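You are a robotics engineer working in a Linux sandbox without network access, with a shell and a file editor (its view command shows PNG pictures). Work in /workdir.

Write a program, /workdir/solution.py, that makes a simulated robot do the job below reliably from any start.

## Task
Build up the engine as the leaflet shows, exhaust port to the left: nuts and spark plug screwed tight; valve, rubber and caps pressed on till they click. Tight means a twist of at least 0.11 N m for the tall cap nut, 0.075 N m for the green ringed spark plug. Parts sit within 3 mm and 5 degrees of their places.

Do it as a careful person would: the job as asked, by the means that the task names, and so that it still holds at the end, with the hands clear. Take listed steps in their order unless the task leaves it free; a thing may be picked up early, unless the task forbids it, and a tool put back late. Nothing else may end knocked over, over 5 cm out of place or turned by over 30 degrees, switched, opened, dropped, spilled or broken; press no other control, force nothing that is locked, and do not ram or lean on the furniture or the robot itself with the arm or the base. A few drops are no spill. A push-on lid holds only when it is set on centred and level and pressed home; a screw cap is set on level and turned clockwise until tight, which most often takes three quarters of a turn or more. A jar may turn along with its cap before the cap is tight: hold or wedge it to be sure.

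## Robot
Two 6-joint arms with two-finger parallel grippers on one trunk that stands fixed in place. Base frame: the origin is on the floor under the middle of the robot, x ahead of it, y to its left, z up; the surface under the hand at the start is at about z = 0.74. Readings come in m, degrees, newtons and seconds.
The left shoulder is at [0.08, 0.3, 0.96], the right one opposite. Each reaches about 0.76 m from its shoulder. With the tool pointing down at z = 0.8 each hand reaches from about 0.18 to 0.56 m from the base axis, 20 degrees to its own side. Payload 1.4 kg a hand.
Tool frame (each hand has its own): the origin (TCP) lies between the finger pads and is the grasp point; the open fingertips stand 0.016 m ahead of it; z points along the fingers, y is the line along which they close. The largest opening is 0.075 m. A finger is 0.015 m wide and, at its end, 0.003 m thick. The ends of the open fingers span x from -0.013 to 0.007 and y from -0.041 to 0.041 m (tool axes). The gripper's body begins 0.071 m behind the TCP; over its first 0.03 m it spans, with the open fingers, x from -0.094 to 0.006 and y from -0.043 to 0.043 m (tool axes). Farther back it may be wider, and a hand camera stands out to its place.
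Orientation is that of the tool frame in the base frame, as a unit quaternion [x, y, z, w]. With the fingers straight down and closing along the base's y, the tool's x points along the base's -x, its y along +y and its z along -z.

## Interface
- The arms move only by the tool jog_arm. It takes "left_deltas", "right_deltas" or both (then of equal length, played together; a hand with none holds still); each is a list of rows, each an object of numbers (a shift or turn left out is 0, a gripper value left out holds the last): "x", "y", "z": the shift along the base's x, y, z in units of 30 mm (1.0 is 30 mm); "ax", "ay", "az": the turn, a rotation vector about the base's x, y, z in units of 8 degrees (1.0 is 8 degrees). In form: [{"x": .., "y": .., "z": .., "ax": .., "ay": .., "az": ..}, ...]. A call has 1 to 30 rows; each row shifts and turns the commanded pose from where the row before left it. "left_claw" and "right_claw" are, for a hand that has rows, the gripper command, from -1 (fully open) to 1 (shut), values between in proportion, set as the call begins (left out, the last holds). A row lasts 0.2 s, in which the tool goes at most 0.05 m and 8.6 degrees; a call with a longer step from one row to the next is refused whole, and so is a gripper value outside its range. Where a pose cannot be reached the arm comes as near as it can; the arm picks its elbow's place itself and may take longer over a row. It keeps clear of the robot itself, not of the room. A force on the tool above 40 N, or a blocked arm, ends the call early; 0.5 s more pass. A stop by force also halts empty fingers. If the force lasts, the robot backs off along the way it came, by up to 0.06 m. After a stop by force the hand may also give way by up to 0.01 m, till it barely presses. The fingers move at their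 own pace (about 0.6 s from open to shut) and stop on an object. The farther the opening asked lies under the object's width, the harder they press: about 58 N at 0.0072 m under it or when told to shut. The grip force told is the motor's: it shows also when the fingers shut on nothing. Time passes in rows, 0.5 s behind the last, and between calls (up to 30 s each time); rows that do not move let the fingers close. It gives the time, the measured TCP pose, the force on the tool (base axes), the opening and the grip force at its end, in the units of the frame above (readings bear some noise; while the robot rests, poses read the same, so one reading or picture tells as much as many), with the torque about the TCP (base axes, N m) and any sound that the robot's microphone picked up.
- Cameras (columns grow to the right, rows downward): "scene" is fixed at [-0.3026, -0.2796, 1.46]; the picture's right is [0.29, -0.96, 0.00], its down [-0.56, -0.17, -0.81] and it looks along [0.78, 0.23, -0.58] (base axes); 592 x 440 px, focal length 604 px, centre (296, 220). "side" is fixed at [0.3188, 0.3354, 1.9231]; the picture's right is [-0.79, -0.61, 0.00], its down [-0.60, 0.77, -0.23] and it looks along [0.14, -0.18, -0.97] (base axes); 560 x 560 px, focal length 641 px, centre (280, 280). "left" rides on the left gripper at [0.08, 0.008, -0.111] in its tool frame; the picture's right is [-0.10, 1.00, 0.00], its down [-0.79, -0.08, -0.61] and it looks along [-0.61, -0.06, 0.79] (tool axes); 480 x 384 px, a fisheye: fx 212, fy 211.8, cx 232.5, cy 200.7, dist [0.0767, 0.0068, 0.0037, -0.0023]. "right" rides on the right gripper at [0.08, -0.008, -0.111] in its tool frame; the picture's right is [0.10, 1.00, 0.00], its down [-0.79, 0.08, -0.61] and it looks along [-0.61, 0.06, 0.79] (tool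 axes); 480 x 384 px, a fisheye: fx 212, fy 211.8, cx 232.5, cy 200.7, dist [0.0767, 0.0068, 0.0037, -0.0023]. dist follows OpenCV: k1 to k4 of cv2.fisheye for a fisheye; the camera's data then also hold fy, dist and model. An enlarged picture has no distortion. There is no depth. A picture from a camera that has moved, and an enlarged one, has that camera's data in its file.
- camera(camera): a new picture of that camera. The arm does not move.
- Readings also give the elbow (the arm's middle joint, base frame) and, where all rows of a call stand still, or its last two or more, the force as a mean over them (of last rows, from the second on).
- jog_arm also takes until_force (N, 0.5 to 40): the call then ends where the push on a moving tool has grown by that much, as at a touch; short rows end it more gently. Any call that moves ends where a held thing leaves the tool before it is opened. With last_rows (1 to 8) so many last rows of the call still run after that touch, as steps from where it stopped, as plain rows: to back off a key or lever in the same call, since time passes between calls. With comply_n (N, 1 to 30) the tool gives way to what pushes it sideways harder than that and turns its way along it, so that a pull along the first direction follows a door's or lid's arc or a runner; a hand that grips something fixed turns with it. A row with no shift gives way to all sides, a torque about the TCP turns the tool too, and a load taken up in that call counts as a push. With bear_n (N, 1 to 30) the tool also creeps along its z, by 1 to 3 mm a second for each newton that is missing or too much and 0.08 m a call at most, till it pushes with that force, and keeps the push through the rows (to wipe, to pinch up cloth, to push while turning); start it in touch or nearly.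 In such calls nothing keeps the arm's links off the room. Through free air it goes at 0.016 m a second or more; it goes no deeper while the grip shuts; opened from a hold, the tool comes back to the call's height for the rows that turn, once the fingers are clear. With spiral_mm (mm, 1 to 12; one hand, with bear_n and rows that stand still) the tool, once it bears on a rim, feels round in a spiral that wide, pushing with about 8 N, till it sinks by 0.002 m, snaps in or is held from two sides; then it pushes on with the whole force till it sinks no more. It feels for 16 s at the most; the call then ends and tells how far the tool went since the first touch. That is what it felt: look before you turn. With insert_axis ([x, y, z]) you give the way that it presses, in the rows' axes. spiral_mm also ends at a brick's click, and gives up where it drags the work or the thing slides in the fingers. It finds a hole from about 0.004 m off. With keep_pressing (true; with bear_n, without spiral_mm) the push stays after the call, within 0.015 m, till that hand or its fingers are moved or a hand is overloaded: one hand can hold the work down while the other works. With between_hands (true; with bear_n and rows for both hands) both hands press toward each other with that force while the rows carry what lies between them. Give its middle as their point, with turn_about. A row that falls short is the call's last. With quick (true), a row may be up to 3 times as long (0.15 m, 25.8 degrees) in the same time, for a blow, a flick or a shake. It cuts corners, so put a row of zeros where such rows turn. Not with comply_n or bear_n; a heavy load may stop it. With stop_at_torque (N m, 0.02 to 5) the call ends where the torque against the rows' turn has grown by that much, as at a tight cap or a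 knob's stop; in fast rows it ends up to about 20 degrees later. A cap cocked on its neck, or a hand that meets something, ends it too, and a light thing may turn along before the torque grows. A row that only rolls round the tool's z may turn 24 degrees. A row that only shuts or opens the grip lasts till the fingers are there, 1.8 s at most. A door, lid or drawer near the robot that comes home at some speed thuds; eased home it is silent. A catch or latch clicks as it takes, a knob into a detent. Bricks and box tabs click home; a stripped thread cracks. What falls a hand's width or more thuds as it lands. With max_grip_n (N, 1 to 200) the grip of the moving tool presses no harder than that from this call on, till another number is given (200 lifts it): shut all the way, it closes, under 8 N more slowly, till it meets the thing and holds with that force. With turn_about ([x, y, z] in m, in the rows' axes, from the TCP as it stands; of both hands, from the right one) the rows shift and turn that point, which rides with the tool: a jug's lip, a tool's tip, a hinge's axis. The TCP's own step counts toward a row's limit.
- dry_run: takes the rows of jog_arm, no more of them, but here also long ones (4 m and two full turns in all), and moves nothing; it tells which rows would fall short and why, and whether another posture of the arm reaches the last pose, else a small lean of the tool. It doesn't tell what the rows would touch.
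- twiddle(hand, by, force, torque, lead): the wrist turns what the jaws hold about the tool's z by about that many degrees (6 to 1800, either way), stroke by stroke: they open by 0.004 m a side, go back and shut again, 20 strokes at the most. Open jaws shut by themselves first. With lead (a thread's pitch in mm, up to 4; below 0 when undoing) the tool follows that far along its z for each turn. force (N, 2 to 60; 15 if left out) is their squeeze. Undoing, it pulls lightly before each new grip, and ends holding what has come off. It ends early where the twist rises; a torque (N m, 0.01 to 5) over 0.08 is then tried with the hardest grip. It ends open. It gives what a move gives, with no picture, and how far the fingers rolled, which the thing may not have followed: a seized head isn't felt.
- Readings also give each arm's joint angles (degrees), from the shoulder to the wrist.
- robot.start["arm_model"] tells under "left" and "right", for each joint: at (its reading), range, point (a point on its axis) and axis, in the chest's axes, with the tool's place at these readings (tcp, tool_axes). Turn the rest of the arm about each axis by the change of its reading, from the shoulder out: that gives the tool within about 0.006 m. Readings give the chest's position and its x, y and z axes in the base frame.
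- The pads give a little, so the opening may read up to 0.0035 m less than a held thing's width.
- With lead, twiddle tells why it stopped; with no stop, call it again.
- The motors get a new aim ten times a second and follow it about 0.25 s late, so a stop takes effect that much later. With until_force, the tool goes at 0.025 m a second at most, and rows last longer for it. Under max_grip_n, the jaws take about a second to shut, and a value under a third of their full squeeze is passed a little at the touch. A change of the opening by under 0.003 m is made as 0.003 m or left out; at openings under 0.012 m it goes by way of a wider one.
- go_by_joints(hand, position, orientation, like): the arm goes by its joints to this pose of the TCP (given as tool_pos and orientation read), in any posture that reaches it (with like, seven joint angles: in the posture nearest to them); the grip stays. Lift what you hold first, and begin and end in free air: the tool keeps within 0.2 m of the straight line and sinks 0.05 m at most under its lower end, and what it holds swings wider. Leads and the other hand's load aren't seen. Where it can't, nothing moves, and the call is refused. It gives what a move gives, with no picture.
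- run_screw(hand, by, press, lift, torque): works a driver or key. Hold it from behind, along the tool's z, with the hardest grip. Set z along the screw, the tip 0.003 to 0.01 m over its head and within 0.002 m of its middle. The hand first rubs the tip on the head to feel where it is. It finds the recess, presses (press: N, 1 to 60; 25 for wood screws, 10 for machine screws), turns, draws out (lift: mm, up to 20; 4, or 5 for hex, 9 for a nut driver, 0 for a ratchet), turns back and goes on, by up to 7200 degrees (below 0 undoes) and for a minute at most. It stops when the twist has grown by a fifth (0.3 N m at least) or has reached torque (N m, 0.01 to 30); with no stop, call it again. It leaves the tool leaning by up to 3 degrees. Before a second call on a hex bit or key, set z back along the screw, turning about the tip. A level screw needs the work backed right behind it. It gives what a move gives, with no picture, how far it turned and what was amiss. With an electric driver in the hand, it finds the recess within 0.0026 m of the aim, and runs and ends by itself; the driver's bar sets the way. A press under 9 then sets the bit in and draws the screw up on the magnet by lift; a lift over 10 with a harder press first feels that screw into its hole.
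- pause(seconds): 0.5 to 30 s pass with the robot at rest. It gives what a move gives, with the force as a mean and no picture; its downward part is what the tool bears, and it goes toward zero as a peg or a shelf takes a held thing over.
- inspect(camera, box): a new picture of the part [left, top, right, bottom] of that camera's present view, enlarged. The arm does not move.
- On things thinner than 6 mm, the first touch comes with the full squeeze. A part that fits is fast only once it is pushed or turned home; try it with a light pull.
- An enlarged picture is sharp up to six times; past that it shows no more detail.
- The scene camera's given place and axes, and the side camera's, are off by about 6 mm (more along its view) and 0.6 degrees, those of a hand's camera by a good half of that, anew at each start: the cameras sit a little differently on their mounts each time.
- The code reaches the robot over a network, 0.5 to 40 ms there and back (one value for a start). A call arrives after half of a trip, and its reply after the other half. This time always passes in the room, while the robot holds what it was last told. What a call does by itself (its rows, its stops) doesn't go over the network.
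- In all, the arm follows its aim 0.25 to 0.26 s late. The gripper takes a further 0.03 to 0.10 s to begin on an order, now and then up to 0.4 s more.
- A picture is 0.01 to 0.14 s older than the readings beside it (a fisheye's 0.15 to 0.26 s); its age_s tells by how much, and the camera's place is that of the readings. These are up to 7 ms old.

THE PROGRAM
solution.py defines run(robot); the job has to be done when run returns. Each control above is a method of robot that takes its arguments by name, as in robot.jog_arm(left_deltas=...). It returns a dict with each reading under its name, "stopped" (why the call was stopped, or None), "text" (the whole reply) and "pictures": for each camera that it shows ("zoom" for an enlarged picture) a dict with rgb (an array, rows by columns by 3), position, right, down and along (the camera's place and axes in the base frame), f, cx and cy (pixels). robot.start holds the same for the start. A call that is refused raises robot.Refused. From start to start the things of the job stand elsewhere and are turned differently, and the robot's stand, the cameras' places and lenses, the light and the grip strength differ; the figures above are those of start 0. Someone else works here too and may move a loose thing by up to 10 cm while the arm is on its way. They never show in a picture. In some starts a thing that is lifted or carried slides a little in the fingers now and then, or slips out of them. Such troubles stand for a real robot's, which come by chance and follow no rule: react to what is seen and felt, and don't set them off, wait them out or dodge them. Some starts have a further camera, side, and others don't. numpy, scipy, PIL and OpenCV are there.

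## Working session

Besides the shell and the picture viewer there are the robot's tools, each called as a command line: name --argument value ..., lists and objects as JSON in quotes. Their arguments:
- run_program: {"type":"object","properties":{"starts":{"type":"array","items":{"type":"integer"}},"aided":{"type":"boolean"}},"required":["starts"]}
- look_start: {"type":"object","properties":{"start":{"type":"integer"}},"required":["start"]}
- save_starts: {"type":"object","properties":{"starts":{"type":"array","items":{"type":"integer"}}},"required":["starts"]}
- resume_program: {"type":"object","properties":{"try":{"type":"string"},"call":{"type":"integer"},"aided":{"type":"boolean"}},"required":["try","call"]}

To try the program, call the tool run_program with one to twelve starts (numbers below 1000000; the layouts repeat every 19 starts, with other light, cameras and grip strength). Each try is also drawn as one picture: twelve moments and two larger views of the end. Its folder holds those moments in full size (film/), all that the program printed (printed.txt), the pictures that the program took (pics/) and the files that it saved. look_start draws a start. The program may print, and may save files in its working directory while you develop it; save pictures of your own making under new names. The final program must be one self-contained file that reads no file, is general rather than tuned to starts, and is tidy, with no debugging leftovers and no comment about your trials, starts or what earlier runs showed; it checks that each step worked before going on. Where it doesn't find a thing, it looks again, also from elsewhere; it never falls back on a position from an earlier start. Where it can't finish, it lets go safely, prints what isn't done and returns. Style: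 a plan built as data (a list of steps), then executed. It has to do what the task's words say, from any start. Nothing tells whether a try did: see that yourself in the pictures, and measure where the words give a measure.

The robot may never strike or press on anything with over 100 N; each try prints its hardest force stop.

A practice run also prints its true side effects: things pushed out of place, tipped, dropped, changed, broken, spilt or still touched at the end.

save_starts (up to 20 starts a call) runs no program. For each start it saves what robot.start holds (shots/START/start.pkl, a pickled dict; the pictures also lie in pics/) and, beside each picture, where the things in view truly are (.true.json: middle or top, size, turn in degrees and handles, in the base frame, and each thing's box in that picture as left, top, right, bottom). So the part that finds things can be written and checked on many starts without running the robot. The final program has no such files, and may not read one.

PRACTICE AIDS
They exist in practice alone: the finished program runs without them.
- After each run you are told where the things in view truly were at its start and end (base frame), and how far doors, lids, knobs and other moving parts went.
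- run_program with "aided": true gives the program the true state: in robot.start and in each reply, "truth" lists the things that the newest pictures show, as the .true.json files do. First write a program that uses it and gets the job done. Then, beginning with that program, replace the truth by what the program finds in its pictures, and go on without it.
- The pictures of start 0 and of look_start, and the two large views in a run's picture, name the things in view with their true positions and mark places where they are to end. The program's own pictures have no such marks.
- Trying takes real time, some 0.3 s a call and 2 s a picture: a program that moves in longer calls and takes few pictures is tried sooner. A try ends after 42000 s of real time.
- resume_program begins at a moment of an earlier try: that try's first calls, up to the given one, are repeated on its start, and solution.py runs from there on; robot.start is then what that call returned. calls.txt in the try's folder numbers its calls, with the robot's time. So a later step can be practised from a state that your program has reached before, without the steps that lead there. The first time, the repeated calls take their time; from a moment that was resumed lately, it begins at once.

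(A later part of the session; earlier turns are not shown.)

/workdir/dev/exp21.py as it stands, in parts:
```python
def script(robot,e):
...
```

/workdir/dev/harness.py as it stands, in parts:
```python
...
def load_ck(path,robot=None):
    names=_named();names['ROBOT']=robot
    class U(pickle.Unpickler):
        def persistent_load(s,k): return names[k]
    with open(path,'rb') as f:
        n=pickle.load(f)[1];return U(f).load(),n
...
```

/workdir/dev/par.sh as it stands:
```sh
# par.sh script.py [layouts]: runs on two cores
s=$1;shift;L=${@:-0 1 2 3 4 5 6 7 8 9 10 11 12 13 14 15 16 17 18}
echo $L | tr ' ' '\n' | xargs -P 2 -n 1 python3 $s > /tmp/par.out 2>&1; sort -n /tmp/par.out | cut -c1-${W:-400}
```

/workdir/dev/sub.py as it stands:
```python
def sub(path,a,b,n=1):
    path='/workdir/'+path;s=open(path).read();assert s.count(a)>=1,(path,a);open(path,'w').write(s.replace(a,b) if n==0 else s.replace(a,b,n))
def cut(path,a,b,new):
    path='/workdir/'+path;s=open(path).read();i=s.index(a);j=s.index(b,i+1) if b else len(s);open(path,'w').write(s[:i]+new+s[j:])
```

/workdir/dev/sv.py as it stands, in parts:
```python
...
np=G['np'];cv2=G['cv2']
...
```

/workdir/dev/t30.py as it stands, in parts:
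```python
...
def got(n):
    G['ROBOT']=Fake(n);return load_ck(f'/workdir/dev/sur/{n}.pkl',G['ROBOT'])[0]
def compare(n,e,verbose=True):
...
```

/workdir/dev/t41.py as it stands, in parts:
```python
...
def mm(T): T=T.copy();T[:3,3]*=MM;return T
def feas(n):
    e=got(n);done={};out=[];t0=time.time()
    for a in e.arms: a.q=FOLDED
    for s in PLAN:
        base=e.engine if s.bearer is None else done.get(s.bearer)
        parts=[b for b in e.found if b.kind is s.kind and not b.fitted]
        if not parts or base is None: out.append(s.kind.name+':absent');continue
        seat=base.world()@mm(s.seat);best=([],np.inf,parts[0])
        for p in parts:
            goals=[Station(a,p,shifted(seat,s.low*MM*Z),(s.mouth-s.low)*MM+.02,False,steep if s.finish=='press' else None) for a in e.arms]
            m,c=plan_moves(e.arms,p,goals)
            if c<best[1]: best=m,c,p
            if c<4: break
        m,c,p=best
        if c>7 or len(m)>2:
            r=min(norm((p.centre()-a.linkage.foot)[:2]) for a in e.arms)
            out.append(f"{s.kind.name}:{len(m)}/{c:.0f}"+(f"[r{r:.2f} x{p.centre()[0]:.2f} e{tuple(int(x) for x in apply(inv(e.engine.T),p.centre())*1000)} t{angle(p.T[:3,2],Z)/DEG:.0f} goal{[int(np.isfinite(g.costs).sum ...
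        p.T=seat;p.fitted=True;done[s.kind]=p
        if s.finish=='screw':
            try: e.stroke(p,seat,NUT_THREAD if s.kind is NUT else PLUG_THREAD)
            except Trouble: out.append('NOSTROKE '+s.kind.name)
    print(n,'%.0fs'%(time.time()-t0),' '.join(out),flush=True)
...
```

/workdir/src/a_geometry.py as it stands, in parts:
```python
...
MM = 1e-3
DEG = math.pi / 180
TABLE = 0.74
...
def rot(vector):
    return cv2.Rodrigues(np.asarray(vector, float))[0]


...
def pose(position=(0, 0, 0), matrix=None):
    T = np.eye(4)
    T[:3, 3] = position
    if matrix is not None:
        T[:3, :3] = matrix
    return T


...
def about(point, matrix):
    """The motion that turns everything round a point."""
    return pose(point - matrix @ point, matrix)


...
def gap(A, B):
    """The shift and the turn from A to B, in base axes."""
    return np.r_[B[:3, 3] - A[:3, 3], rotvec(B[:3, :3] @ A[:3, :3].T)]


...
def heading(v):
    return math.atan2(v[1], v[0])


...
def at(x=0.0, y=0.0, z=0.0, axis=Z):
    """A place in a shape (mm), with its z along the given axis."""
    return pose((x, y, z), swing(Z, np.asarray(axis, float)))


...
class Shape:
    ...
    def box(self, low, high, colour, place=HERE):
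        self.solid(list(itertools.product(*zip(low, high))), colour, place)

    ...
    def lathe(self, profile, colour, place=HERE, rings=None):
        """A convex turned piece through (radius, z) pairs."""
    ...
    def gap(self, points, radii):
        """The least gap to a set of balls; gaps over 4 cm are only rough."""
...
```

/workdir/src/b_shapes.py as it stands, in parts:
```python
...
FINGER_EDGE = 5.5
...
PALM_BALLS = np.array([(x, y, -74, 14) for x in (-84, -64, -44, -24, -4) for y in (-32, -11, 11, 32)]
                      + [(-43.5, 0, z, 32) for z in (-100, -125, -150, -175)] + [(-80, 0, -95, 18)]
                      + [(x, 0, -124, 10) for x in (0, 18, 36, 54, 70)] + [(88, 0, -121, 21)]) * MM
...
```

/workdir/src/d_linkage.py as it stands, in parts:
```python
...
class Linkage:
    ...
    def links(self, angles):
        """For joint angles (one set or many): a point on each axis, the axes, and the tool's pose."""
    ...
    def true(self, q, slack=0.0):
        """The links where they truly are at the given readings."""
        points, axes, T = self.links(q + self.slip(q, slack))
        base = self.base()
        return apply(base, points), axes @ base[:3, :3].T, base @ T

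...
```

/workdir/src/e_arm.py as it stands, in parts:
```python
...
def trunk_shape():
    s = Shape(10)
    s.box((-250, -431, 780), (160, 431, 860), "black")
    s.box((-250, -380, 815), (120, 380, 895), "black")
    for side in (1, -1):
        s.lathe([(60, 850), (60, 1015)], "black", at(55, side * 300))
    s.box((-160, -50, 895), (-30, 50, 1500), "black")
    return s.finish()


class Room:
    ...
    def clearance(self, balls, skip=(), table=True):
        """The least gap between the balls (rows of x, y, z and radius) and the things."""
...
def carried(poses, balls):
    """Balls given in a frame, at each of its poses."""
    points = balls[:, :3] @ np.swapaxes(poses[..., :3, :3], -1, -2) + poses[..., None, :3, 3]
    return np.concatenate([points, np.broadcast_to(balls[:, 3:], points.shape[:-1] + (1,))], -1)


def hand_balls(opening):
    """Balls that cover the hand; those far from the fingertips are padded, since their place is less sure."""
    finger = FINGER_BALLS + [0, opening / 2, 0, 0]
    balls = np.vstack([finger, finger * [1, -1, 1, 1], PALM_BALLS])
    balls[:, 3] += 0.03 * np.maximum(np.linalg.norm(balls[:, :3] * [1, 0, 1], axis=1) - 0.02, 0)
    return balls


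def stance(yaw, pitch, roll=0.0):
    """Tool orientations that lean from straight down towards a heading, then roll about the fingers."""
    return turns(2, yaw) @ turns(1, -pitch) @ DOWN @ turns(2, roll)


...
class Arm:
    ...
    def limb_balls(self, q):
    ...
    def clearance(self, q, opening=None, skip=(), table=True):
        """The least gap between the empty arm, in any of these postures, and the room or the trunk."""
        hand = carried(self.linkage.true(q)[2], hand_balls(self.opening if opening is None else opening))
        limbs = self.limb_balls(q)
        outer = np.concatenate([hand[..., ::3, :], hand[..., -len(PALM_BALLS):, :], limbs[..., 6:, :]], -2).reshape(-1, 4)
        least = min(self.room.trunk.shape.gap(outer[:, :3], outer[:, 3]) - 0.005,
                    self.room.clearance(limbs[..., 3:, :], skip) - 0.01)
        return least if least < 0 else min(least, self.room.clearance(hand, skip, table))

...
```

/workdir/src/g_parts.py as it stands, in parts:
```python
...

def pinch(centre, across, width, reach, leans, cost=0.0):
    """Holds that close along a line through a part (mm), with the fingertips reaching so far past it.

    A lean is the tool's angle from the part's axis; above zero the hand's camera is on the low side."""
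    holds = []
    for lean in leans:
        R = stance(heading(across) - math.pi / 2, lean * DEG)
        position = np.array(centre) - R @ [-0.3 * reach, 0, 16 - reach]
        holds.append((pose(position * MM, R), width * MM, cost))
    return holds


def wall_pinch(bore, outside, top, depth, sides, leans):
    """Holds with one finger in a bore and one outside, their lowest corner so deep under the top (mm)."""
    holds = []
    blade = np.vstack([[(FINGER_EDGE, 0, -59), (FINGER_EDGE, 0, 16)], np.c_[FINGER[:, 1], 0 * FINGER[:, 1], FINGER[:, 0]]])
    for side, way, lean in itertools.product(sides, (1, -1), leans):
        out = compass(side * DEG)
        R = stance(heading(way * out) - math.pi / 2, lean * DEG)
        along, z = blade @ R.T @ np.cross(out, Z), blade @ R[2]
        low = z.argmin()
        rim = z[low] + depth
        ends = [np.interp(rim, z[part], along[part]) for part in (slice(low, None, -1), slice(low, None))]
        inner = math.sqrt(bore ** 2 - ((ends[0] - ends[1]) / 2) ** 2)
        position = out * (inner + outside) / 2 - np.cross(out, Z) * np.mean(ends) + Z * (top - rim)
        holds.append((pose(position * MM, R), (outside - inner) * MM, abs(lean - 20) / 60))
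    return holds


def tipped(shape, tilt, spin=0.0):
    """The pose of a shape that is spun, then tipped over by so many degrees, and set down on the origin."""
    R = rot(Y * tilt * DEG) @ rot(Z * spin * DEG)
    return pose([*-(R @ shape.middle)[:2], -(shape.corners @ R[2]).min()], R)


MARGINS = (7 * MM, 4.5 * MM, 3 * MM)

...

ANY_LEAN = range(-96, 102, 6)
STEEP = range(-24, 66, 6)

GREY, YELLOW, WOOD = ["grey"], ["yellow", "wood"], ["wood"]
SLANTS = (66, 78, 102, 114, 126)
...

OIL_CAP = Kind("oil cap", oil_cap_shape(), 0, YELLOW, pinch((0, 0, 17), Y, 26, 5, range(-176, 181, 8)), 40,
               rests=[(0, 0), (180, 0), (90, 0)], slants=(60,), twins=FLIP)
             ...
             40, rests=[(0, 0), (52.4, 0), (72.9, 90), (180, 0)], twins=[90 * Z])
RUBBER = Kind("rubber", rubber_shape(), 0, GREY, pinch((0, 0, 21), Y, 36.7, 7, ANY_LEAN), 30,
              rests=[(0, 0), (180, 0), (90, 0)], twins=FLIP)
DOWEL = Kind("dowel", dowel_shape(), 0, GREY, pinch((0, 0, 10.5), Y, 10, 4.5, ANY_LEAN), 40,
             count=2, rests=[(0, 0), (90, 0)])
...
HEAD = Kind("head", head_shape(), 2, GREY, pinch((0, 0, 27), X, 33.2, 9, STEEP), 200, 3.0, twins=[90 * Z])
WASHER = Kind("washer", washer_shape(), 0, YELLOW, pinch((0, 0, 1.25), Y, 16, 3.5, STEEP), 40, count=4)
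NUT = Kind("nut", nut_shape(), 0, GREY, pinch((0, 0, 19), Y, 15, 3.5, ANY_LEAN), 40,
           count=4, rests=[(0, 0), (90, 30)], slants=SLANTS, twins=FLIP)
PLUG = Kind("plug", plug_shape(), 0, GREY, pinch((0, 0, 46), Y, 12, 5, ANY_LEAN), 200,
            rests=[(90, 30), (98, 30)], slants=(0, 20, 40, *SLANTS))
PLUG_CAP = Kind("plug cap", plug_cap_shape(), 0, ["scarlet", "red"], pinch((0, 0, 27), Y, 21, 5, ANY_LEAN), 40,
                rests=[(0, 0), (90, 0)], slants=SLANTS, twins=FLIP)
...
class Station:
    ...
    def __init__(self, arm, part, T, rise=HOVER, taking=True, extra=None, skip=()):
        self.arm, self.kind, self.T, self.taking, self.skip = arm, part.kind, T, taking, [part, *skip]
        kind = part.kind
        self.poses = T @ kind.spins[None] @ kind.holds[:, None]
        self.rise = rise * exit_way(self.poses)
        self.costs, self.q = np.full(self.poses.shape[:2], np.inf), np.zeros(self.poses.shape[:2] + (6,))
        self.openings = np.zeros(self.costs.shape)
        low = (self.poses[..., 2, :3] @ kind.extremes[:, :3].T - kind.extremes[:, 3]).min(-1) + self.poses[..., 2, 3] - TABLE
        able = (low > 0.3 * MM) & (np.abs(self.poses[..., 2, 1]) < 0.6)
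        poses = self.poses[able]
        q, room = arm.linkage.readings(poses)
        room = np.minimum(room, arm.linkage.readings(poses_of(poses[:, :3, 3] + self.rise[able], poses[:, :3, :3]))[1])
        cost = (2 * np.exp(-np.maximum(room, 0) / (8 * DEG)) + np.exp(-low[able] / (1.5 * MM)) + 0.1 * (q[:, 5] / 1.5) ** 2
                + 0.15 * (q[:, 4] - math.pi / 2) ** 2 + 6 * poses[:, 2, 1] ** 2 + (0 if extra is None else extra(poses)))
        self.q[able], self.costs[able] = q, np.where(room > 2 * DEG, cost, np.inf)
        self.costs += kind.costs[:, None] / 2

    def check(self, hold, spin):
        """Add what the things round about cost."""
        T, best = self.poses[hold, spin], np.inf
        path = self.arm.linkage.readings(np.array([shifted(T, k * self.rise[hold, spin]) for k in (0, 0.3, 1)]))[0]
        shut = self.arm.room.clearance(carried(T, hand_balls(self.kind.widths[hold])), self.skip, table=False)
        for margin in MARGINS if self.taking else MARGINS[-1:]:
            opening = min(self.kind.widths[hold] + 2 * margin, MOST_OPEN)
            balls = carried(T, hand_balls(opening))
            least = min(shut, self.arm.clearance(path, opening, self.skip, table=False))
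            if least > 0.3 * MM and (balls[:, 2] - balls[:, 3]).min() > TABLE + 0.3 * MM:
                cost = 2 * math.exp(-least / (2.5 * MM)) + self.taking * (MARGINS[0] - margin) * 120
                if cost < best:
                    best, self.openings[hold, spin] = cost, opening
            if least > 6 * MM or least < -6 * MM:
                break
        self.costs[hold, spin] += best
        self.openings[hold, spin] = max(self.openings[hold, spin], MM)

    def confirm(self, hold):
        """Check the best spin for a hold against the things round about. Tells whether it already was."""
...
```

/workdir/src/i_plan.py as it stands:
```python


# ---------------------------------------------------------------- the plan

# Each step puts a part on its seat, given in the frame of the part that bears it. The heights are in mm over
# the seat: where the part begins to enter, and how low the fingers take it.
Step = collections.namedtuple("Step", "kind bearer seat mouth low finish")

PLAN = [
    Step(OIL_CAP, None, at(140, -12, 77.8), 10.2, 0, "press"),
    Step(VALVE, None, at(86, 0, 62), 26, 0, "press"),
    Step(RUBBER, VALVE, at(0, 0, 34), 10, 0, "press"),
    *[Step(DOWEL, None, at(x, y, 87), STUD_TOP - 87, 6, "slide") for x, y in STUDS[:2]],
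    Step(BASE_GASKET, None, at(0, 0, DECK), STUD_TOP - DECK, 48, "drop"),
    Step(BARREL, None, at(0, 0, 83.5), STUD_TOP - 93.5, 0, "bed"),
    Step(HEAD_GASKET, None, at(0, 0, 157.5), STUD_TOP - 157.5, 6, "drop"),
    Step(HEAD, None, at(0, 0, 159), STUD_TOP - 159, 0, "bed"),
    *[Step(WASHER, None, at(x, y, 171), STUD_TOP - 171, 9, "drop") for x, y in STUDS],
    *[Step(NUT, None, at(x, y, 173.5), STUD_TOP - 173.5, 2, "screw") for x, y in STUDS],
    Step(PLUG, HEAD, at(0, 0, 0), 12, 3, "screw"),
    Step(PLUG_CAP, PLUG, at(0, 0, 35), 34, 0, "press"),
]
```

```bash
cd /workdir; cp -r src bak/src_0600; cd dev; python3 - <<'E'
from sub import *
cut('src/e_arm.py','    s.box((-250, -431, 780)','    s.box((-160','''    s.box((-250, -431, 785), (150, 431, 850), "black")
    for side in (1, -1):
        s.lathe([(54, 850), (54, 1015)], "black", at(60, side * 300))
''')
cut('src/e_arm.py','''        hand = carried(self.linkage.true(q)[2], hand_balls(self.opening''','''        return least if''','''        balls, limbs = hand_balls(self.opening if opening is None else opening), self.limb_balls(q)
        hand, told = carried(self.linkage.true(q)[2], balls), carried(self.linkage.links(q)[2], balls[:-6])
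        outer = np.concatenate([part for one in (hand, told) for part in (one[..., ::4, :], one[..., -len(PALM_BALLS):, :])]
                               + [limbs[..., 6:, :] + [0, 0, 0, 0.01]], -2).reshape(-1, 4)
        least = min(self.room.trunk.shape.gap(outer[:, :3], outer[:, 3]) - 0.008,
                    self.room.clearance(limbs[..., 3:, :], skip) - 0.006)
''')
cut('src/g_parts.py','def pinch(','def wall_pinch','''def pinch(centre, across, width, reach, leans, cost=0.0):
    """Holds that close along a line through a part (mm), with the fingertips reaching so far past it.

    A lean is the tool's angle from the part's axis; above zero the hand's camera is on the low side."""
    holds = []
    for lean in leans:
        R = stance(heading(across) - math.pi / 2, lean * DEG)
        position = np.array(centre) - R @ [min(2.4 - 0.8 * reach, 0), 0, 16 - reach]
        holds.append((pose(position * MM, R), width * MM, cost))
    return holds


def round_pinch(height, width, reach, cost=0.0, leans=range(-96, 102, 6)):
    return pinch((0, 0, height), Y, width, reach, leans, cost)


def end_pinch(length, reach):
    """Holds on the two ends of a part that lies."""
    middle = Z * length / 2
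    return [(about(middle * MM, rot(X * way * math.pi / 2)) @ T, width, cost)
            for T, width, cost in pinch(middle, Y, length, reach, [0], 0.3) for way in (1, -1)]


def disc_pinch(width, depth, leans, cost):
    """Holds on the rim of a disc, with the fingers' lowest corner so deep under its lower face (mm)."""
    holds = []
    for lean in leans:
        R = stance(0.0, lean * DEG)
        corner = np.array([FINGER_EDGE * np.clip(lean / 15, -1, 1), 0, 16])
        position = -R @ corner
        position[2] = -depth - (np.array([(x, 0, 16) for x in (FINGER_EDGE, -FINGER_EDGE)]) @ R[2]).min()
        holds.append((pose(position * MM, R), width * MM, cost))
    return holds


''')
cut('src/g_parts.py','ANY_LEAN = ','GREY, YELLOW','''ANY_LEAN, ALL_ROUND, STEEP = range(-96, 102, 6), range(-176, 181, 8), range(-30, 66, 6)

''')
sub('src/g_parts.py','pinch((0, 0, 17), Y, 26, 5, range(-176, 181, 8)), 40,','round_pinch(17, 26, 5, 0, ALL_ROUND) + end_pinch(24.2, 3), 40,')
sub('src/g_parts.py','pinch((0, 0, 21), Y, 36.7, 7, ANY_LEAN), 30,','round_pinch(21, 36.7, 7) + round_pinch(15, 36.7, 3, 0.5, ALL_ROUND), 30,')
sub('src/g_parts.py','pinch((0, 0, 10.5), Y, 10, 4.5, ANY_LEAN), 40,','round_pinch(10.5, 10, 4.5) + round_pinch(10, 10, 2, 0.6, ALL_ROUND)\n             + end_pinch(16, 2), 40,')
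sub('src/g_parts.py','pinch((0, 0, 1.25), Y, 16, 3.5, STEEP), 40,','disc_pinch(16, 3.5, STEEP, 0) + disc_pinch(16, 1.5, STEEP, 0.4)\n              + disc_pinch(16, -0.4, STEEP, 1.2), 40,')
sub('src/g_parts.py','pinch((0, 0, 19), Y, 15, 3.5, ANY_LEAN), 40,','round_pinch(19, 15, 3) + round_pinch(13, 15, 2.5, 0.5, ALL_ROUND)\n           + round_pinch(6, 15, 2.5, 0.8, ALL_ROUND) + end_pinch(26, 2), 40,')
sub('src/g_parts.py','pinch((0, 0, 46), Y, 12, 5, ANY_LEAN), 200,','round_pinch(46, 12, 4) + round_pinch(56, 12, 3, 0.6, ALL_ROUND)\n            + round_pinch(24.5, 23, 3, 0.6, ALL_ROUND), 200,')
sub('src/g_parts.py','pinch((0, 0, 27), Y, 21, 5, ANY_LEAN), 40,','round_pinch(27, 21, 5) + round_pinch(18, 21, 3, 0.5, ALL_ROUND)\n                + end_pinch(46, 3), 40,')
sub('src/g_parts.py','able = (low > 0.3 * MM) &','able = (low > 0) &')
sub('src/g_parts.py','''            if least > 0.3 * MM and (balls[:, 2] - balls[:, 3]).min() > TABLE + 0.3 * MM:''','''            if least > 0 and (balls[:, 2] - balls[:, 3]).min() > TABLE:''')
sub('src/i_plan.py','STUD_TOP - 171, 9,','STUD_TOP - 171, 9.5,')
sub('dev/t30.py','return load_ck(f\'/workdir/dev/sur/{n}.pkl\',G[\'ROBOT\'])[0]','e=load_ck(f\'/workdir/dev/sur/{n}.pkl\',G[\'ROBOT\'])[0];e.room.trunk.shape=trunk_shape();return e')
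sub('dev/t41.py','''goal{[int(np.isfinite(g.costs).sum()) for g in goals]}]''','''{'' if any(goal_ok(g) for g in goals) else ' NOGOAL'}]''')
sub('dev/t41.py','def feas(n)','''def goal_ok(g):
    while np.isfinite(g.costs.min()):
        if g.confirm(int(g.costs.min(1).argmin())): return True
def feas(n)''')
E
W=600 timeout 580 sh par.sh t41.py 0 1 2 3 4 5 6 8 9 10 11 12 13 14 15 16 17 | sed 's/:0\/inf//g'
```

```text
                                                                                                                           ~~~~^^^^^^^^^^^^^^^^^^^^^^^^^^^^^^^^^^^^
                                                                                                                           ~~~~^^^^^^^^^^^^^^^^^^^^^^^^^^^^^^^^^^^^
                                                                                                                           ~~~~^^^^^^^^^^^^^^^^^^^^^^^^^^^^^^^^^^^^
                                                                                                                           ~~~~^^^^^^^^^^^^^^^^^^^^^^^^^^^^^^^^^^^^
                                                                                                                           ~~~~^^^^^^^^^^^^^^^^^^^^^^^^^^^^^^^^^^^^
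                                                                                                                           ~~~~^^^^^^^^^^^^^^^^^^^^^^^^^^^^^^^^^^^^
                                                                                                                           ~~~~^^^^^^^^^^^^^^^^^^^^^^^^^^^^^^^^^^^^
                                                                                                                           ~~~~^^^^^^^^^^^^^^^^^^^^^^^^^^^^^^^^^^^^
                                                                                                                           ~~~~^^^^^^^^^^^^^^^^^^^^^^^^^^^^^^^^^^^^
                                                                                                                           ~~~~^^^^^^^^^^^^^^^^^^^^^^^^^^^^^^^^^^^^
                                                                                                                           ~~~~^^^^^^^^^^^^^^^^^^^^^^^^^^^^^^^^^^^^
                                                                                                                           ~~~~^^^^^^^^^^^^^^^^^^^^^^^^^^^^^^^^^^^^
                                                                                                                           ~~~~^^^^^^^^^^^^^^^^^^^^^^^^^^^^^^^^^^^^
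                                                                                                                           ~~~~^^^^^^^^^^^^^^^^^^^^^^^^^^^^^^^^^^^^
                                                                                                                           ~~~~^^^^^^^^^^^^^^^^^^^^^^^^^^^^^^^^^^^^
                                                                                                                           ~~~~^^^^^^^^^^^^^^^^^^^^^^^^^^^^^^^^^^^^
                                                                                                                           ~~~~^^^^^^^^^^^^^^^^^^^^^^^^^^^^^^^^^^^^
                                                     ~~~~~~~~~~^^^^^^^^^^^^^^^^^^^^^^^^^^^^^^^^^^^^^^^^^^^^
                                                     ~~~~~~~~~~^^^^^^^^^^^^^^^^^^^^^^^^^^^^^^^^^^^^^^^^^^^^
                                                     ~~~~~~~~~~^^^^^^^^^^^^^^^^^^^^^^^^^^^^^^^^^^^^^^^^^^^^
                                                     ~~~~~~~~~~^^^^^^^^^^^^^^^^^^^^^^^^^^^^^^^^^^^^^^^^^^^^
                                                     ~~~~~~~~~~^^^^^^^^^^^^^^^^^^^^^^^^^^^^^^^^^^^^^^^^^^^^
                                                     ~~~~~~~~~~^^^^^^^^^^^^^^^^^^^^^^^^^^^^^^^^^^^^^^^^^^^^
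                                                     ~~~~~~~~~~^^^^^^^^^^^^^^^^^^^^^^^^^^^^^^^^^^^^^^^^^^^^
                                                     ~~~~~~~~~~^^^^^^^^^^^^^^^^^^^^^^^^^^^^^^^^^^^^^^^^^^^^
                                                     ~~~~~~~~~~^^^^^^^^^^^^^^^^^^^^^^^^^^^^^^^^^^^^^^^^^^^^
                                                     ~~~~~~~~~~^^^^^^^^^^^^^^^^^^^^^^^^^^^^^^^^^^^^^^^^^^^^
                                                     ~~~~~~~~~~^^^^^^^^^^^^^^^^^^^^^^^^^^^^^^^^^^^^^^^^^^^^
                                                     ~~~~~~~~~~^^^^^^^^^^^^^^^^^^^^^^^^^^^^^^^^^^^^^^^^^^^^
                                                     ~~~~~~~~~~^^^^^^^^^^^^^^^^^^^^^^^^^^^^^^^^^^^^^^^^^^^^
                                                     ~~~~~~~~~~^^^^^^^^^^^^^^^^^^^^^^^^^^^^^^^^^^^^^^^^^^^^
                                                     ~~~~~~~~~~^^^^^^^^^^^^^^^^^^^^^^^^^^^^^^^^^^^^^^^^^^^^
                                                     ~~~~~~~~~~^^^^^^^^^^^^^^^^^^^^^^^^^^^^^^^^^^^^^^^^^^^^
                                                     ~~~~~~~~~~^^^^^^^^^^^^^^^^^^^^^^^^^^^^^^^^^^^^^^^^^^^^
    BARREL = Kind("barrel", barrel_shape(), 1, GREY, wall_pinch(21.2, 47, 74, 13, [0, 90, 180, 270], STEEP), 200, 6.3,
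    BARREL = Kind("barrel", barrel_shape(), 1, GREY, wall_pinch(21.2, 47, 74, 13, [0, 90, 180, 270], STEEP), 200, 6.3,
    BARREL = Kind("barrel", barrel_shape(), 1, GREY, wall_pinch(21.2, 47, 74, 13, [0, 90, 180, 270], STEEP), 200, 6.3,
    BARREL = Kind("barrel", barrel_shape(), 1, GREY, wall_pinch(21.2, 47, 74, 13, [0, 90, 180, 270], STEEP), 200, 6.3,
    BARREL = Kind("barrel", barrel_shape(), 1, GREY, wall_pinch(21.2, 47, 74, 13, [0, 90, 180, 270], STEEP), 200, 6.3,
    BARREL = Kind("barrel", barrel_shape(), 1, GREY, wall_pinch(21.2, 47, 74, 13, [0, 90, 180, 270], STEEP), 200, 6.3,
    BARREL = Kind("barrel", barrel_shape(), 1, GREY, wall_pinch(21.2, 47, 74, 13, [0, 90, 180, 270], STEEP), 200, 6.3,
    BARREL = Kind("barrel", barrel_shape(), 1, GREY, wall_pinch(21.2, 47, 74, 13, [0, 90, 180, 270], STEEP), 200, 6.3,
    BARREL = Kind("barrel", barrel_shape(), 1, GREY, wall_pinch(21.2, 47, 74, 13, [0, 90, 180, 270], STEEP), 200, 6.3,
    BARREL = Kind("barrel", barrel_shape(), 1, GREY, wall_pinch(21.2, 47, 74, 13, [0, 90, 180, 270], STEEP), 200, 6.3,
    BARREL = Kind("barrel", barrel_shape(), 1, GREY, wall_pinch(21.2, 47, 74, 13, [0, 90, 180, 270], STEEP), 200, 6.3,
    BARREL = Kind("barrel", barrel_shape(), 1, GREY, wall_pinch(21.2, 47, 74, 13, [0, 90, 180, 270], STEEP), 200, 6.3,
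    BARREL = Kind("barrel", barrel_shape(), 1, GREY, wall_pinch(21.2, 47, 74, 13, [0, 90, 180, 270], STEEP), 200, 6.3,
    BARREL = Kind("barrel", barrel_shape(), 1, GREY, wall_pinch(21.2, 47, 74, 13, [0, 90, 180, 270], STEEP), 200, 6.3,
    BARREL = Kind("barrel", barrel_shape(), 1, GREY, wall_pinch(21.2, 47, 74, 13, [0, 90, 180, 270], STEEP), 200, 6.3,
    BARREL = Kind("barrel", barrel_shape(), 1, GREY, wall_pinch(21.2, 47, 74, 13, [0, 90, 180, 270], STEEP), 200, 6.3,
    BARREL = Kind("barrel", barrel_shape(), 1, GREY, wall_pinch(21.2, 47, 74, 13, [0, 90, 180, 270], STEEP), 200, 6.3,
    boot('lay9.py');G.pop('upgrade')
    boot('lay9.py');G.pop('upgrade')
    boot('lay9.py');G.pop('upgrade')
    boot('lay9.py');G.pop('upgrade')
    boot('lay9.py');G.pop('upgrade')
    boot('lay9.py');G.pop('upgrade')
    boot('lay9.py');G.pop('upgrade')
    boot('lay9.py');G.pop('upgrade')
    boot('lay9.py');G.pop('upgrade')
    boot('lay9.py');G.pop('upgrade')
    boot('lay9.py');G.pop('upgrade')
    boot('lay9.py');G.pop('upgrade')
    boot('lay9.py');G.pop('upgrade')
    boot('lay9.py');G.pop('upgrade')
    boot('lay9.py');G.pop('upgrade')
    boot('lay9.py');G.pop('upgrade')
    boot('lay9.py');G.pop('upgrade')
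    exec(open('t30.py').read())
    exec(open('t30.py').read())
    exec(open('t30.py').read())
    exec(open('t30.py').read())
    exec(open('t30.py').read())
    exec(open('t30.py').read())
    exec(open('t30.py').read())
    exec(open('t30.py').read())
    exec(open('t30.py').read())
    exec(open('t30.py').read())
    exec(open('t30.py').read())
    exec(open('t30.py').read())
    exec(open('t30.py').read())
    exec(open('t30.py').read())
    exec(open('t30.py').read())
    exec(open('t30.py').read())
    exec(open('t30.py').read())
    for f in sorted(glob.glob('/workdir/src/[a-z]*_*.py'))+['/workdir/dev/harness.py']+['/workdir/dev/'+x for x in extra]: exec(compile(open(f).read(),f,'exec'),G)
    for f in sorted(glob.glob('/workdir/src/[a-z]*_*.py'))+['/workdir/dev/harness.py']+['/workdir/dev/'+x for x in extra]: exec(compile(open(f).read(),f,'exec'),G)
    for f in sorted(glob.glob('/workdir/src/[a-z]*_*.py'))+['/workdir/dev/harness.py']+['/workdir/dev/'+x for x in extra]: exec(compile(open(f).read(),f,'exec'),G)
    for f in sorted(glob.glob('/workdir/src/[a-z]*_*.py'))+['/workdir/dev/harness.py']+['/workdir/dev/'+x for x in extra]: exec(compile(open(f).read(),f,'exec'),G)
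    for f in sorted(glob.glob('/workdir/src/[a-z]*_*.py'))+['/workdir/dev/harness.py']+['/workdir/dev/'+x for x in extra]: exec(compile(open(f).read(),f,'exec'),G)
    for f in sorted(glob.glob('/workdir/src/[a-z]*_*.py'))+['/workdir/dev/harness.py']+['/workdir/dev/'+x for x in extra]: exec(compile(open(f).read(),f,'exec'),G)
    for f in sorted(glob.glob('/workdir/src/[a-z]*_*.py'))+['/workdir/dev/harness.py']+['/workdir/dev/'+x for x in extra]: exec(compile(open(f).read(),f,'exec'),G)
    for f in sorted(glob.glob('/workdir/src/[a-z]*_*.py'))+['/workdir/dev/harness.py']+['/workdir/dev/'+x for x in extra]: exec(compile(open(f).read(),f,'exec'),G)
    for f in sorted(glob.glob('/workdir/src/[a-z]*_*.py'))+['/workdir/dev/harness.py']+['/workdir/dev/'+x for x in extra]: exec(compile(open(f).read(),f,'exec'),G)
    for f in sorted(glob.glob('/workdir/src/[a-z]*_*.py'))+['/workdir/dev/harness.py']+['/workdir/dev/'+x for x in extra]: exec(compile(open(f).read(),f,'exec'),G)
    for f in sorted(glob.glob('/workdir/src/[a-z]*_*.py'))+['/workdir/dev/harness.py']+['/workdir/dev/'+x for x in extra]: exec(compile(open(f).read(),f,'exec'),G)
    for f in sorted(glob.glob('/workdir/src/[a-z]*_*.py'))+['/workdir/dev/harness.py']+['/workdir/dev/'+x for x in extra]: exec(compile(open(f).read(),f,'exec'),G)
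    for f in sorted(glob.glob('/workdir/src/[a-z]*_*.py'))+['/workdir/dev/harness.py']+['/workdir/dev/'+x for x in extra]: exec(compile(open(f).read(),f,'exec'),G)
    for f in sorted(glob.glob('/workdir/src/[a-z]*_*.py'))+['/workdir/dev/harness.py']+['/workdir/dev/'+x for x in extra]: exec(compile(open(f).read(),f,'exec'),G)
    for f in sorted(glob.glob('/workdir/src/[a-z]*_*.py'))+['/workdir/dev/harness.py']+['/workdir/dev/'+x for x in extra]: exec(compile(open(f).read(),f,'exec'),G)
    for f in sorted(glob.glob('/workdir/src/[a-z]*_*.py'))+['/workdir/dev/harness.py']+['/workdir/dev/'+x for x in extra]: exec(compile(open(f).read(),f,'exec'),G)
    for f in sorted(glob.glob('/workdir/src/[a-z]*_*.py'))+['/workdir/dev/harness.py']+['/workdir/dev/'+x for x in extra]: exec(compile(open(f).read(),f,'exec'),G)
    inner = math.sqrt(bore ** 2 - ((ends[0] - ends[1]) / 2) ** 2)
    inner = math.sqrt(bore ** 2 - ((ends[0] - ends[1]) / 2) ** 2)
    inner = math.sqrt(bore ** 2 - ((ends[0] - ends[1]) / 2) ** 2)
    inner = math.sqrt(bore ** 2 - ((ends[0] - ends[1]) / 2) ** 2)
    inner = math.sqrt(bore ** 2 - ((ends[0] - ends[1]) / 2) ** 2)
    inner = math.sqrt(bore ** 2 - ((ends[0] - ends[1]) / 2) ** 2)
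    inner = math.sqrt(bore ** 2 - ((ends[0] - ends[1]) / 2) ** 2)
    inner = math.sqrt(bore ** 2 - ((ends[0] - ends[1]) / 2) ** 2)
    inner = math.sqrt(bore ** 2 - ((ends[0] - ends[1]) / 2) ** 2)
    inner = math.sqrt(bore ** 2 - ((ends[0] - ends[1]) / 2) ** 2)
    inner = math.sqrt(bore ** 2 - ((ends[0] - ends[1]) / 2) ** 2)
    inner = math.sqrt(bore ** 2 - ((ends[0] - ends[1]) / 2) ** 2)
    inner = math.sqrt(bore ** 2 - ((ends[0] - ends[1]) / 2) ** 2)
    inner = math.sqrt(bore ** 2 - ((ends[0] - ends[1]) / 2) ** 2)
    inner = math.sqrt(bore ** 2 - ((ends[0] - ends[1]) / 2) ** 2)
    inner = math.sqrt(bore ** 2 - ((ends[0] - ends[1]) / 2) ** 2)
    inner = math.sqrt(bore ** 2 - ((ends[0] - ends[1]) / 2) ** 2)
    ~~~~^^^^^^^^^^^
    ~~~~^^^^^^^^^^^
    ~~~~^^^^^^^^^^^
    ~~~~^^^^^^^^^^^
    ~~~~^^^^^^^^^^^
    ~~~~^^^^^^^^^^^
    ~~~~^^^^^^^^^^^
    ~~~~^^^^^^^^^^^
    ~~~~^^^^^^^^^^^
    ~~~~^^^^^^^^^^^
    ~~~~^^^^^^^^^^^
    ~~~~^^^^^^^^^^^
    ~~~~^^^^^^^^^^^
    ~~~~^^^^^^^^^^^
    ~~~~^^^^^^^^^^^
    ~~~~^^^^^^^^^^^
    ~~~~^^^^^^^^^^^
    ~~~~^^^^^^^^^^^^^^^^^^^^^^^
    ~~~~^^^^^^^^^^^^^^^^^^^^^^^
    ~~~~^^^^^^^^^^^^^^^^^^^^^^^
    ~~~~^^^^^^^^^^^^^^^^^^^^^^^
    ~~~~^^^^^^^^^^^^^^^^^^^^^^^
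    ~~~~^^^^^^^^^^^^^^^^^^^^^^^
    ~~~~^^^^^^^^^^^^^^^^^^^^^^^
    ~~~~^^^^^^^^^^^^^^^^^^^^^^^
    ~~~~^^^^^^^^^^^^^^^^^^^^^^^
    ~~~~^^^^^^^^^^^^^^^^^^^^^^^
    ~~~~^^^^^^^^^^^^^^^^^^^^^^^
    ~~~~^^^^^^^^^^^^^^^^^^^^^^^
    ~~~~^^^^^^^^^^^^^^^^^^^^^^^
    ~~~~^^^^^^^^^^^^^^^^^^^^^^^
    ~~~~^^^^^^^^^^^^^^^^^^^^^^^
    ~~~~^^^^^^^^^^^^^^^^^^^^^^^
    ~~~~^^^^^^^^^^^^^^^^^^^^^^^
  File "/workdir/dev/off.py", line 6, in boot
  File "/workdir/dev/off.py", line 6, in boot
  File "/workdir/dev/off.py", line 6, in boot
  File "/workdir/dev/off.py", line 6, in boot
  File "/workdir/dev/off.py", line 6, in boot
  File "/workdir/dev/off.py", line 6, in boot
  File "/workdir/dev/off.py", line 6, in boot
  File "/workdir/dev/off.py", line 6, in boot
  File "/workdir/dev/off.py", line 6, in boot
  File "/workdir/dev/off.py", line 6, in boot
  File "/workdir/dev/off.py", line 6, in boot
  File "/workdir/dev/off.py", line 6, in boot
  File "/workdir/dev/off.py", line 6, in boot
  File "/workdir/dev/off.py", line 6, in boot
  File "/workdir/dev/off.py", line 6, in boot
  File "/workdir/dev/off.py", line 6, in boot
  File "/workdir/dev/off.py", line 6, in boot
  File "/workdir/dev/sv.py", line 2, in <module>
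  File "/workdir/dev/sv.py", line 2, in <module>
  File "/workdir/dev/sv.py", line 2, in <module>
  File "/workdir/dev/sv.py", line 2, in <module>
  File "/workdir/dev/sv.py", line 2, in <module>
  File "/workdir/dev/sv.py", line 2, in <module>
  File "/workdir/dev/sv.py", line 2, in <module>
  File "/workdir/dev/sv.py", line 2, in <module>
  File "/workdir/dev/sv.py", line 2, in <module>
  File "/workdir/dev/sv.py", line 2, in <module>
  File "/workdir/dev/sv.py", line 2, in <module>
  File "/workdir/dev/sv.py", line 2, in <module>
  File "/workdir/dev/sv.py", line 2, in <module>
  File "/workdir/dev/sv.py", line 2, in <module>
  File "/workdir/dev/sv.py", line 2, in <module>
  File "/workdir/dev/sv.py", line 2, in <module>
  File "/workdir/dev/sv.py", line 2, in <module>
  File "/workdir/dev/t41.py", line 1, in <module>
  File "/workdir/dev/t41.py", line 1, in <module>
  File "/workdir/dev/t41.py", line 1, in <module>
  File "/workdir/dev/t41.py", line 1, in <module>
  File "/workdir/dev/t41.py", line 1, in <module>
  File "/workdir/dev/t41.py", line 1, in <module>
  File "/workdir/dev/t41.py", line 1, in <module>
  File "/workdir/dev/t41.py", line 1, in <module>
  File "/workdir/dev/t41.py", line 1, in <module>
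  File "/workdir/dev/t41.py", line 1, in <module>
  File "/workdir/dev/t41.py", line 1, in <module>
  File "/workdir/dev/t41.py", line 1, in <module>
  File "/workdir/dev/t41.py", line 1, in <module>
  File "/workdir/dev/t41.py", line 1, in <module>
  File "/workdir/dev/t41.py", line 1, in <module>
  File "/workdir/dev/t41.py", line 1, in <module>
  File "/workdir/dev/t41.py", line 1, in <module>
  File "/workdir/src/g_parts.py", line 118, in <module>
  File "/workdir/src/g_parts.py", line 118, in <module>
  File "/workdir/src/g_parts.py", line 118, in <module>
  File "/workdir/src/g_parts.py", line 118, in <module>
  File "/workdir/src/g_parts.py", line 118, in <module>
  File "/workdir/src/g_parts.py", line 118, in <module>
  File "/workdir/src/g_parts.py", line 118, in <module>
  File "/workdir/src/g_parts.py", line 118, in <module>
  File "/workdir/src/g_parts.py", line 118, in <module>
  File "/workdir/src/g_parts.py", line 118, in <module>
  File "/workdir/src/g_parts.py", line 118, in <module>
  File "/workdir/src/g_parts.py", line 118, in <module>
  File "/workdir/src/g_parts.py", line 118, in <module>
  File "/workdir/src/g_parts.py", line 118, in <module>
  File "/workdir/src/g_parts.py", line 118, in <module>
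  File "/workdir/src/g_parts.py", line 118, in <module>
  File "/workdir/src/g_parts.py", line 118, in <module>
  File "/workdir/src/g_parts.py", line 49, in wall_pinch
  File "/workdir/src/g_parts.py", line 49, in wall_pinch
  File "/workdir/src/g_parts.py", line 49, in wall_pinch
  File "/workdir/src/g_parts.py", line 49, in wall_pinch
  File "/workdir/src/g_parts.py", line 49, in wall_pinch
  File "/workdir/src/g_parts.py", line 49, in wall_pinch
  File "/workdir/src/g_parts.py", line 49, in wall_pinch
  File "/workdir/src/g_parts.py", line 49, in wall_pinch
  File "/workdir/src/g_parts.py", line 49, in wall_pinch
  File "/workdir/src/g_parts.py", line 49, in wall_pinch
  File "/workdir/src/g_parts.py", line 49, in wall_pinch
  File "/workdir/src/g_parts.py", line 49, in wall_pinch
  File "/workdir/src/g_parts.py", line 49, in wall_pinch
  File "/workdir/src/g_parts.py", line 49, in wall_pinch
  File "/workdir/src/g_parts.py", line 49, in wall_pinch
  File "/workdir/src/g_parts.py", line 49, in wall_pinch
  File "/workdir/src/g_parts.py", line 49, in wall_pinch
  File "<string>", line 1, in <module>
  File "<string>", line 1, in <module>
  File "<string>", line 1, in <module>
  File "<string>", line 1, in <module>
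  File "<string>", line 1, in <module>
  File "<string>", line 1, in <module>
  File "<string>", line 1, in <module>
  File "<string>", line 1, in <module>
  File "<string>", line 1, in <module>
  File "<string>", line 1, in <module>
  File "<string>", line 1, in <module>
  File "<string>", line 1, in <module>
  File "<string>", line 1, in <module>
  File "<string>", line 1, in <module>
  File "<string>", line 1, in <module>
  File "<string>", line 1, in <module>
  File "<string>", line 1, in <module>
Traceback (most recent call last):
Traceback (most recent call last):
Traceback (most recent call last):
Traceback (most recent call last):
Traceback (most recent call last):
Traceback (most recent call last):
Traceback (most recent call last):
Traceback (most recent call last):
Traceback (most recent call last):
Traceback (most recent call last):
Traceback (most recent call last):
Traceback (most recent call last):
Traceback (most recent call last):
Traceback (most recent call last):
Traceback (most recent call last):
Traceback (most recent call last):
Traceback (most recent call last):
ValueError: math domain error
ValueError: math domain error
ValueError: math domain error
ValueError: math domain error
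ValueError: math domain error
ValueError: math domain error
ValueError: math domain error
ValueError: math domain error
ValueError: math domain error
ValueError: math domain error
ValueError: math domain error
ValueError: math domain error
ValueError: math domain error
ValueError: math domain error
ValueError: math domain error
ValueError: math domain error
ValueError: math domain error
```

```bash
cd /workdir/dev; cat > par.sh <<'E'
# par.sh script.py [layouts]: runs on two cores
s=$1;shift;L=${@:-0 1 2 3 4 5 6 7 8 9 10 11 12 13 14 15 16 17 18}
echo $L | tr ' ' '\n' | xargs -P 2 -n 1 python3 $s > /tmp/par.out 2>/tmp/par.err; sort -n /tmp/par.out | cut -c1-${W:-400}; tail -5 /tmp/par.err | cut -c1-200
E
sed -i 's/range(-176, 181, 8), range(-30, 66, 6)/range(-176, 181, 8), range(-24, 66, 6)/' ../src/g_parts.py
W=500 timeout 580 sh par.sh t41.py 0 1 2 3 4 5 6 8 9 10 11 12 13 14 15 16 17 | sed 's/:0\/inf//g'
```

```text
0 24s head[r0.74 x0.80 e(-424, -3, 16) t0 ]
1 37s head gasket[r0.21 x0.26 e(-330, -122, 14) t0 ] nut[r0.29 x0.33 e(89, -59, 12) t90 ] nut:absent
2 17s plug cap[r0.64 x0.70 e(124, 168, 10) t90 ]
3 21s barrel[r0.60 x0.61 e(-169, -5, 37) t0 ] head[r0.74 x0.80 e(-422, 5, 16) t0 ]
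4 14s barrel[r0.66 x0.65 e(-156, 26, 37) t0 ] head[r0.70 x0.75 e(-322, -7, 16) t0 ] nut:absent
5 18s head[r0.72 x0.76 e(-314, 8, 16) t0 ] plug cap:absent
6 23s oil cap[r0.16 x0.22 e(296, -92, 12) t0 ] dowel[r0.67 x0.67 e(-238, 8, 7) t1 ] head[r0.74 x0.76 e(-326, 43, 16) t0 ]
8 25s NOSTROKE nut nut[r0.37 x0.40 e(57, -90, 6) t90 ]
9 26s dowel[r0.65 x0.66 e(-142, 171, 7) t1 ]
10 30s dowel:2/7
11 19s head[r0.74 x0.80 e(-422, 13, 16) t0 ]
12 47s nut[r0.23 x0.29 e(-4, -88, 6) t89 ]
13 34s head gasket[r0.21 x0.27 e(-332, -164, 14) t1 ]
14 25s head[r0.73 x0.77 e(-352, 31, 16) t0 ] nut[r0.56 x0.58 e(-74, 49, 13) t91 ]
15 28s base gasket[r0.44 x0.48 e(-195, -161, 1) t1 ] barrel[r0.60 x0.59 e(-176, 16, 37) t0 ] head gasket[r0.51 x0.57 e(-318, -159, 1) t1 ] head[r0.68 x0.72 e(-372, 2, 16) t0 ]
16 33s dowel:absent head gasket[r0.21 x0.27 e(-324, -145, 14) t0 ] nut[r0.36 x0.32 e(-84, -94, 6) t90 ] nut[r0.36 x0.32 e(26, -95, 6) t90 ]
17 16s oil cap[r0.27 x0.25 e(223, -133, 12) t179 ] head[r0.72 x0.78 e(-407, -13, 16) t0 ]
```

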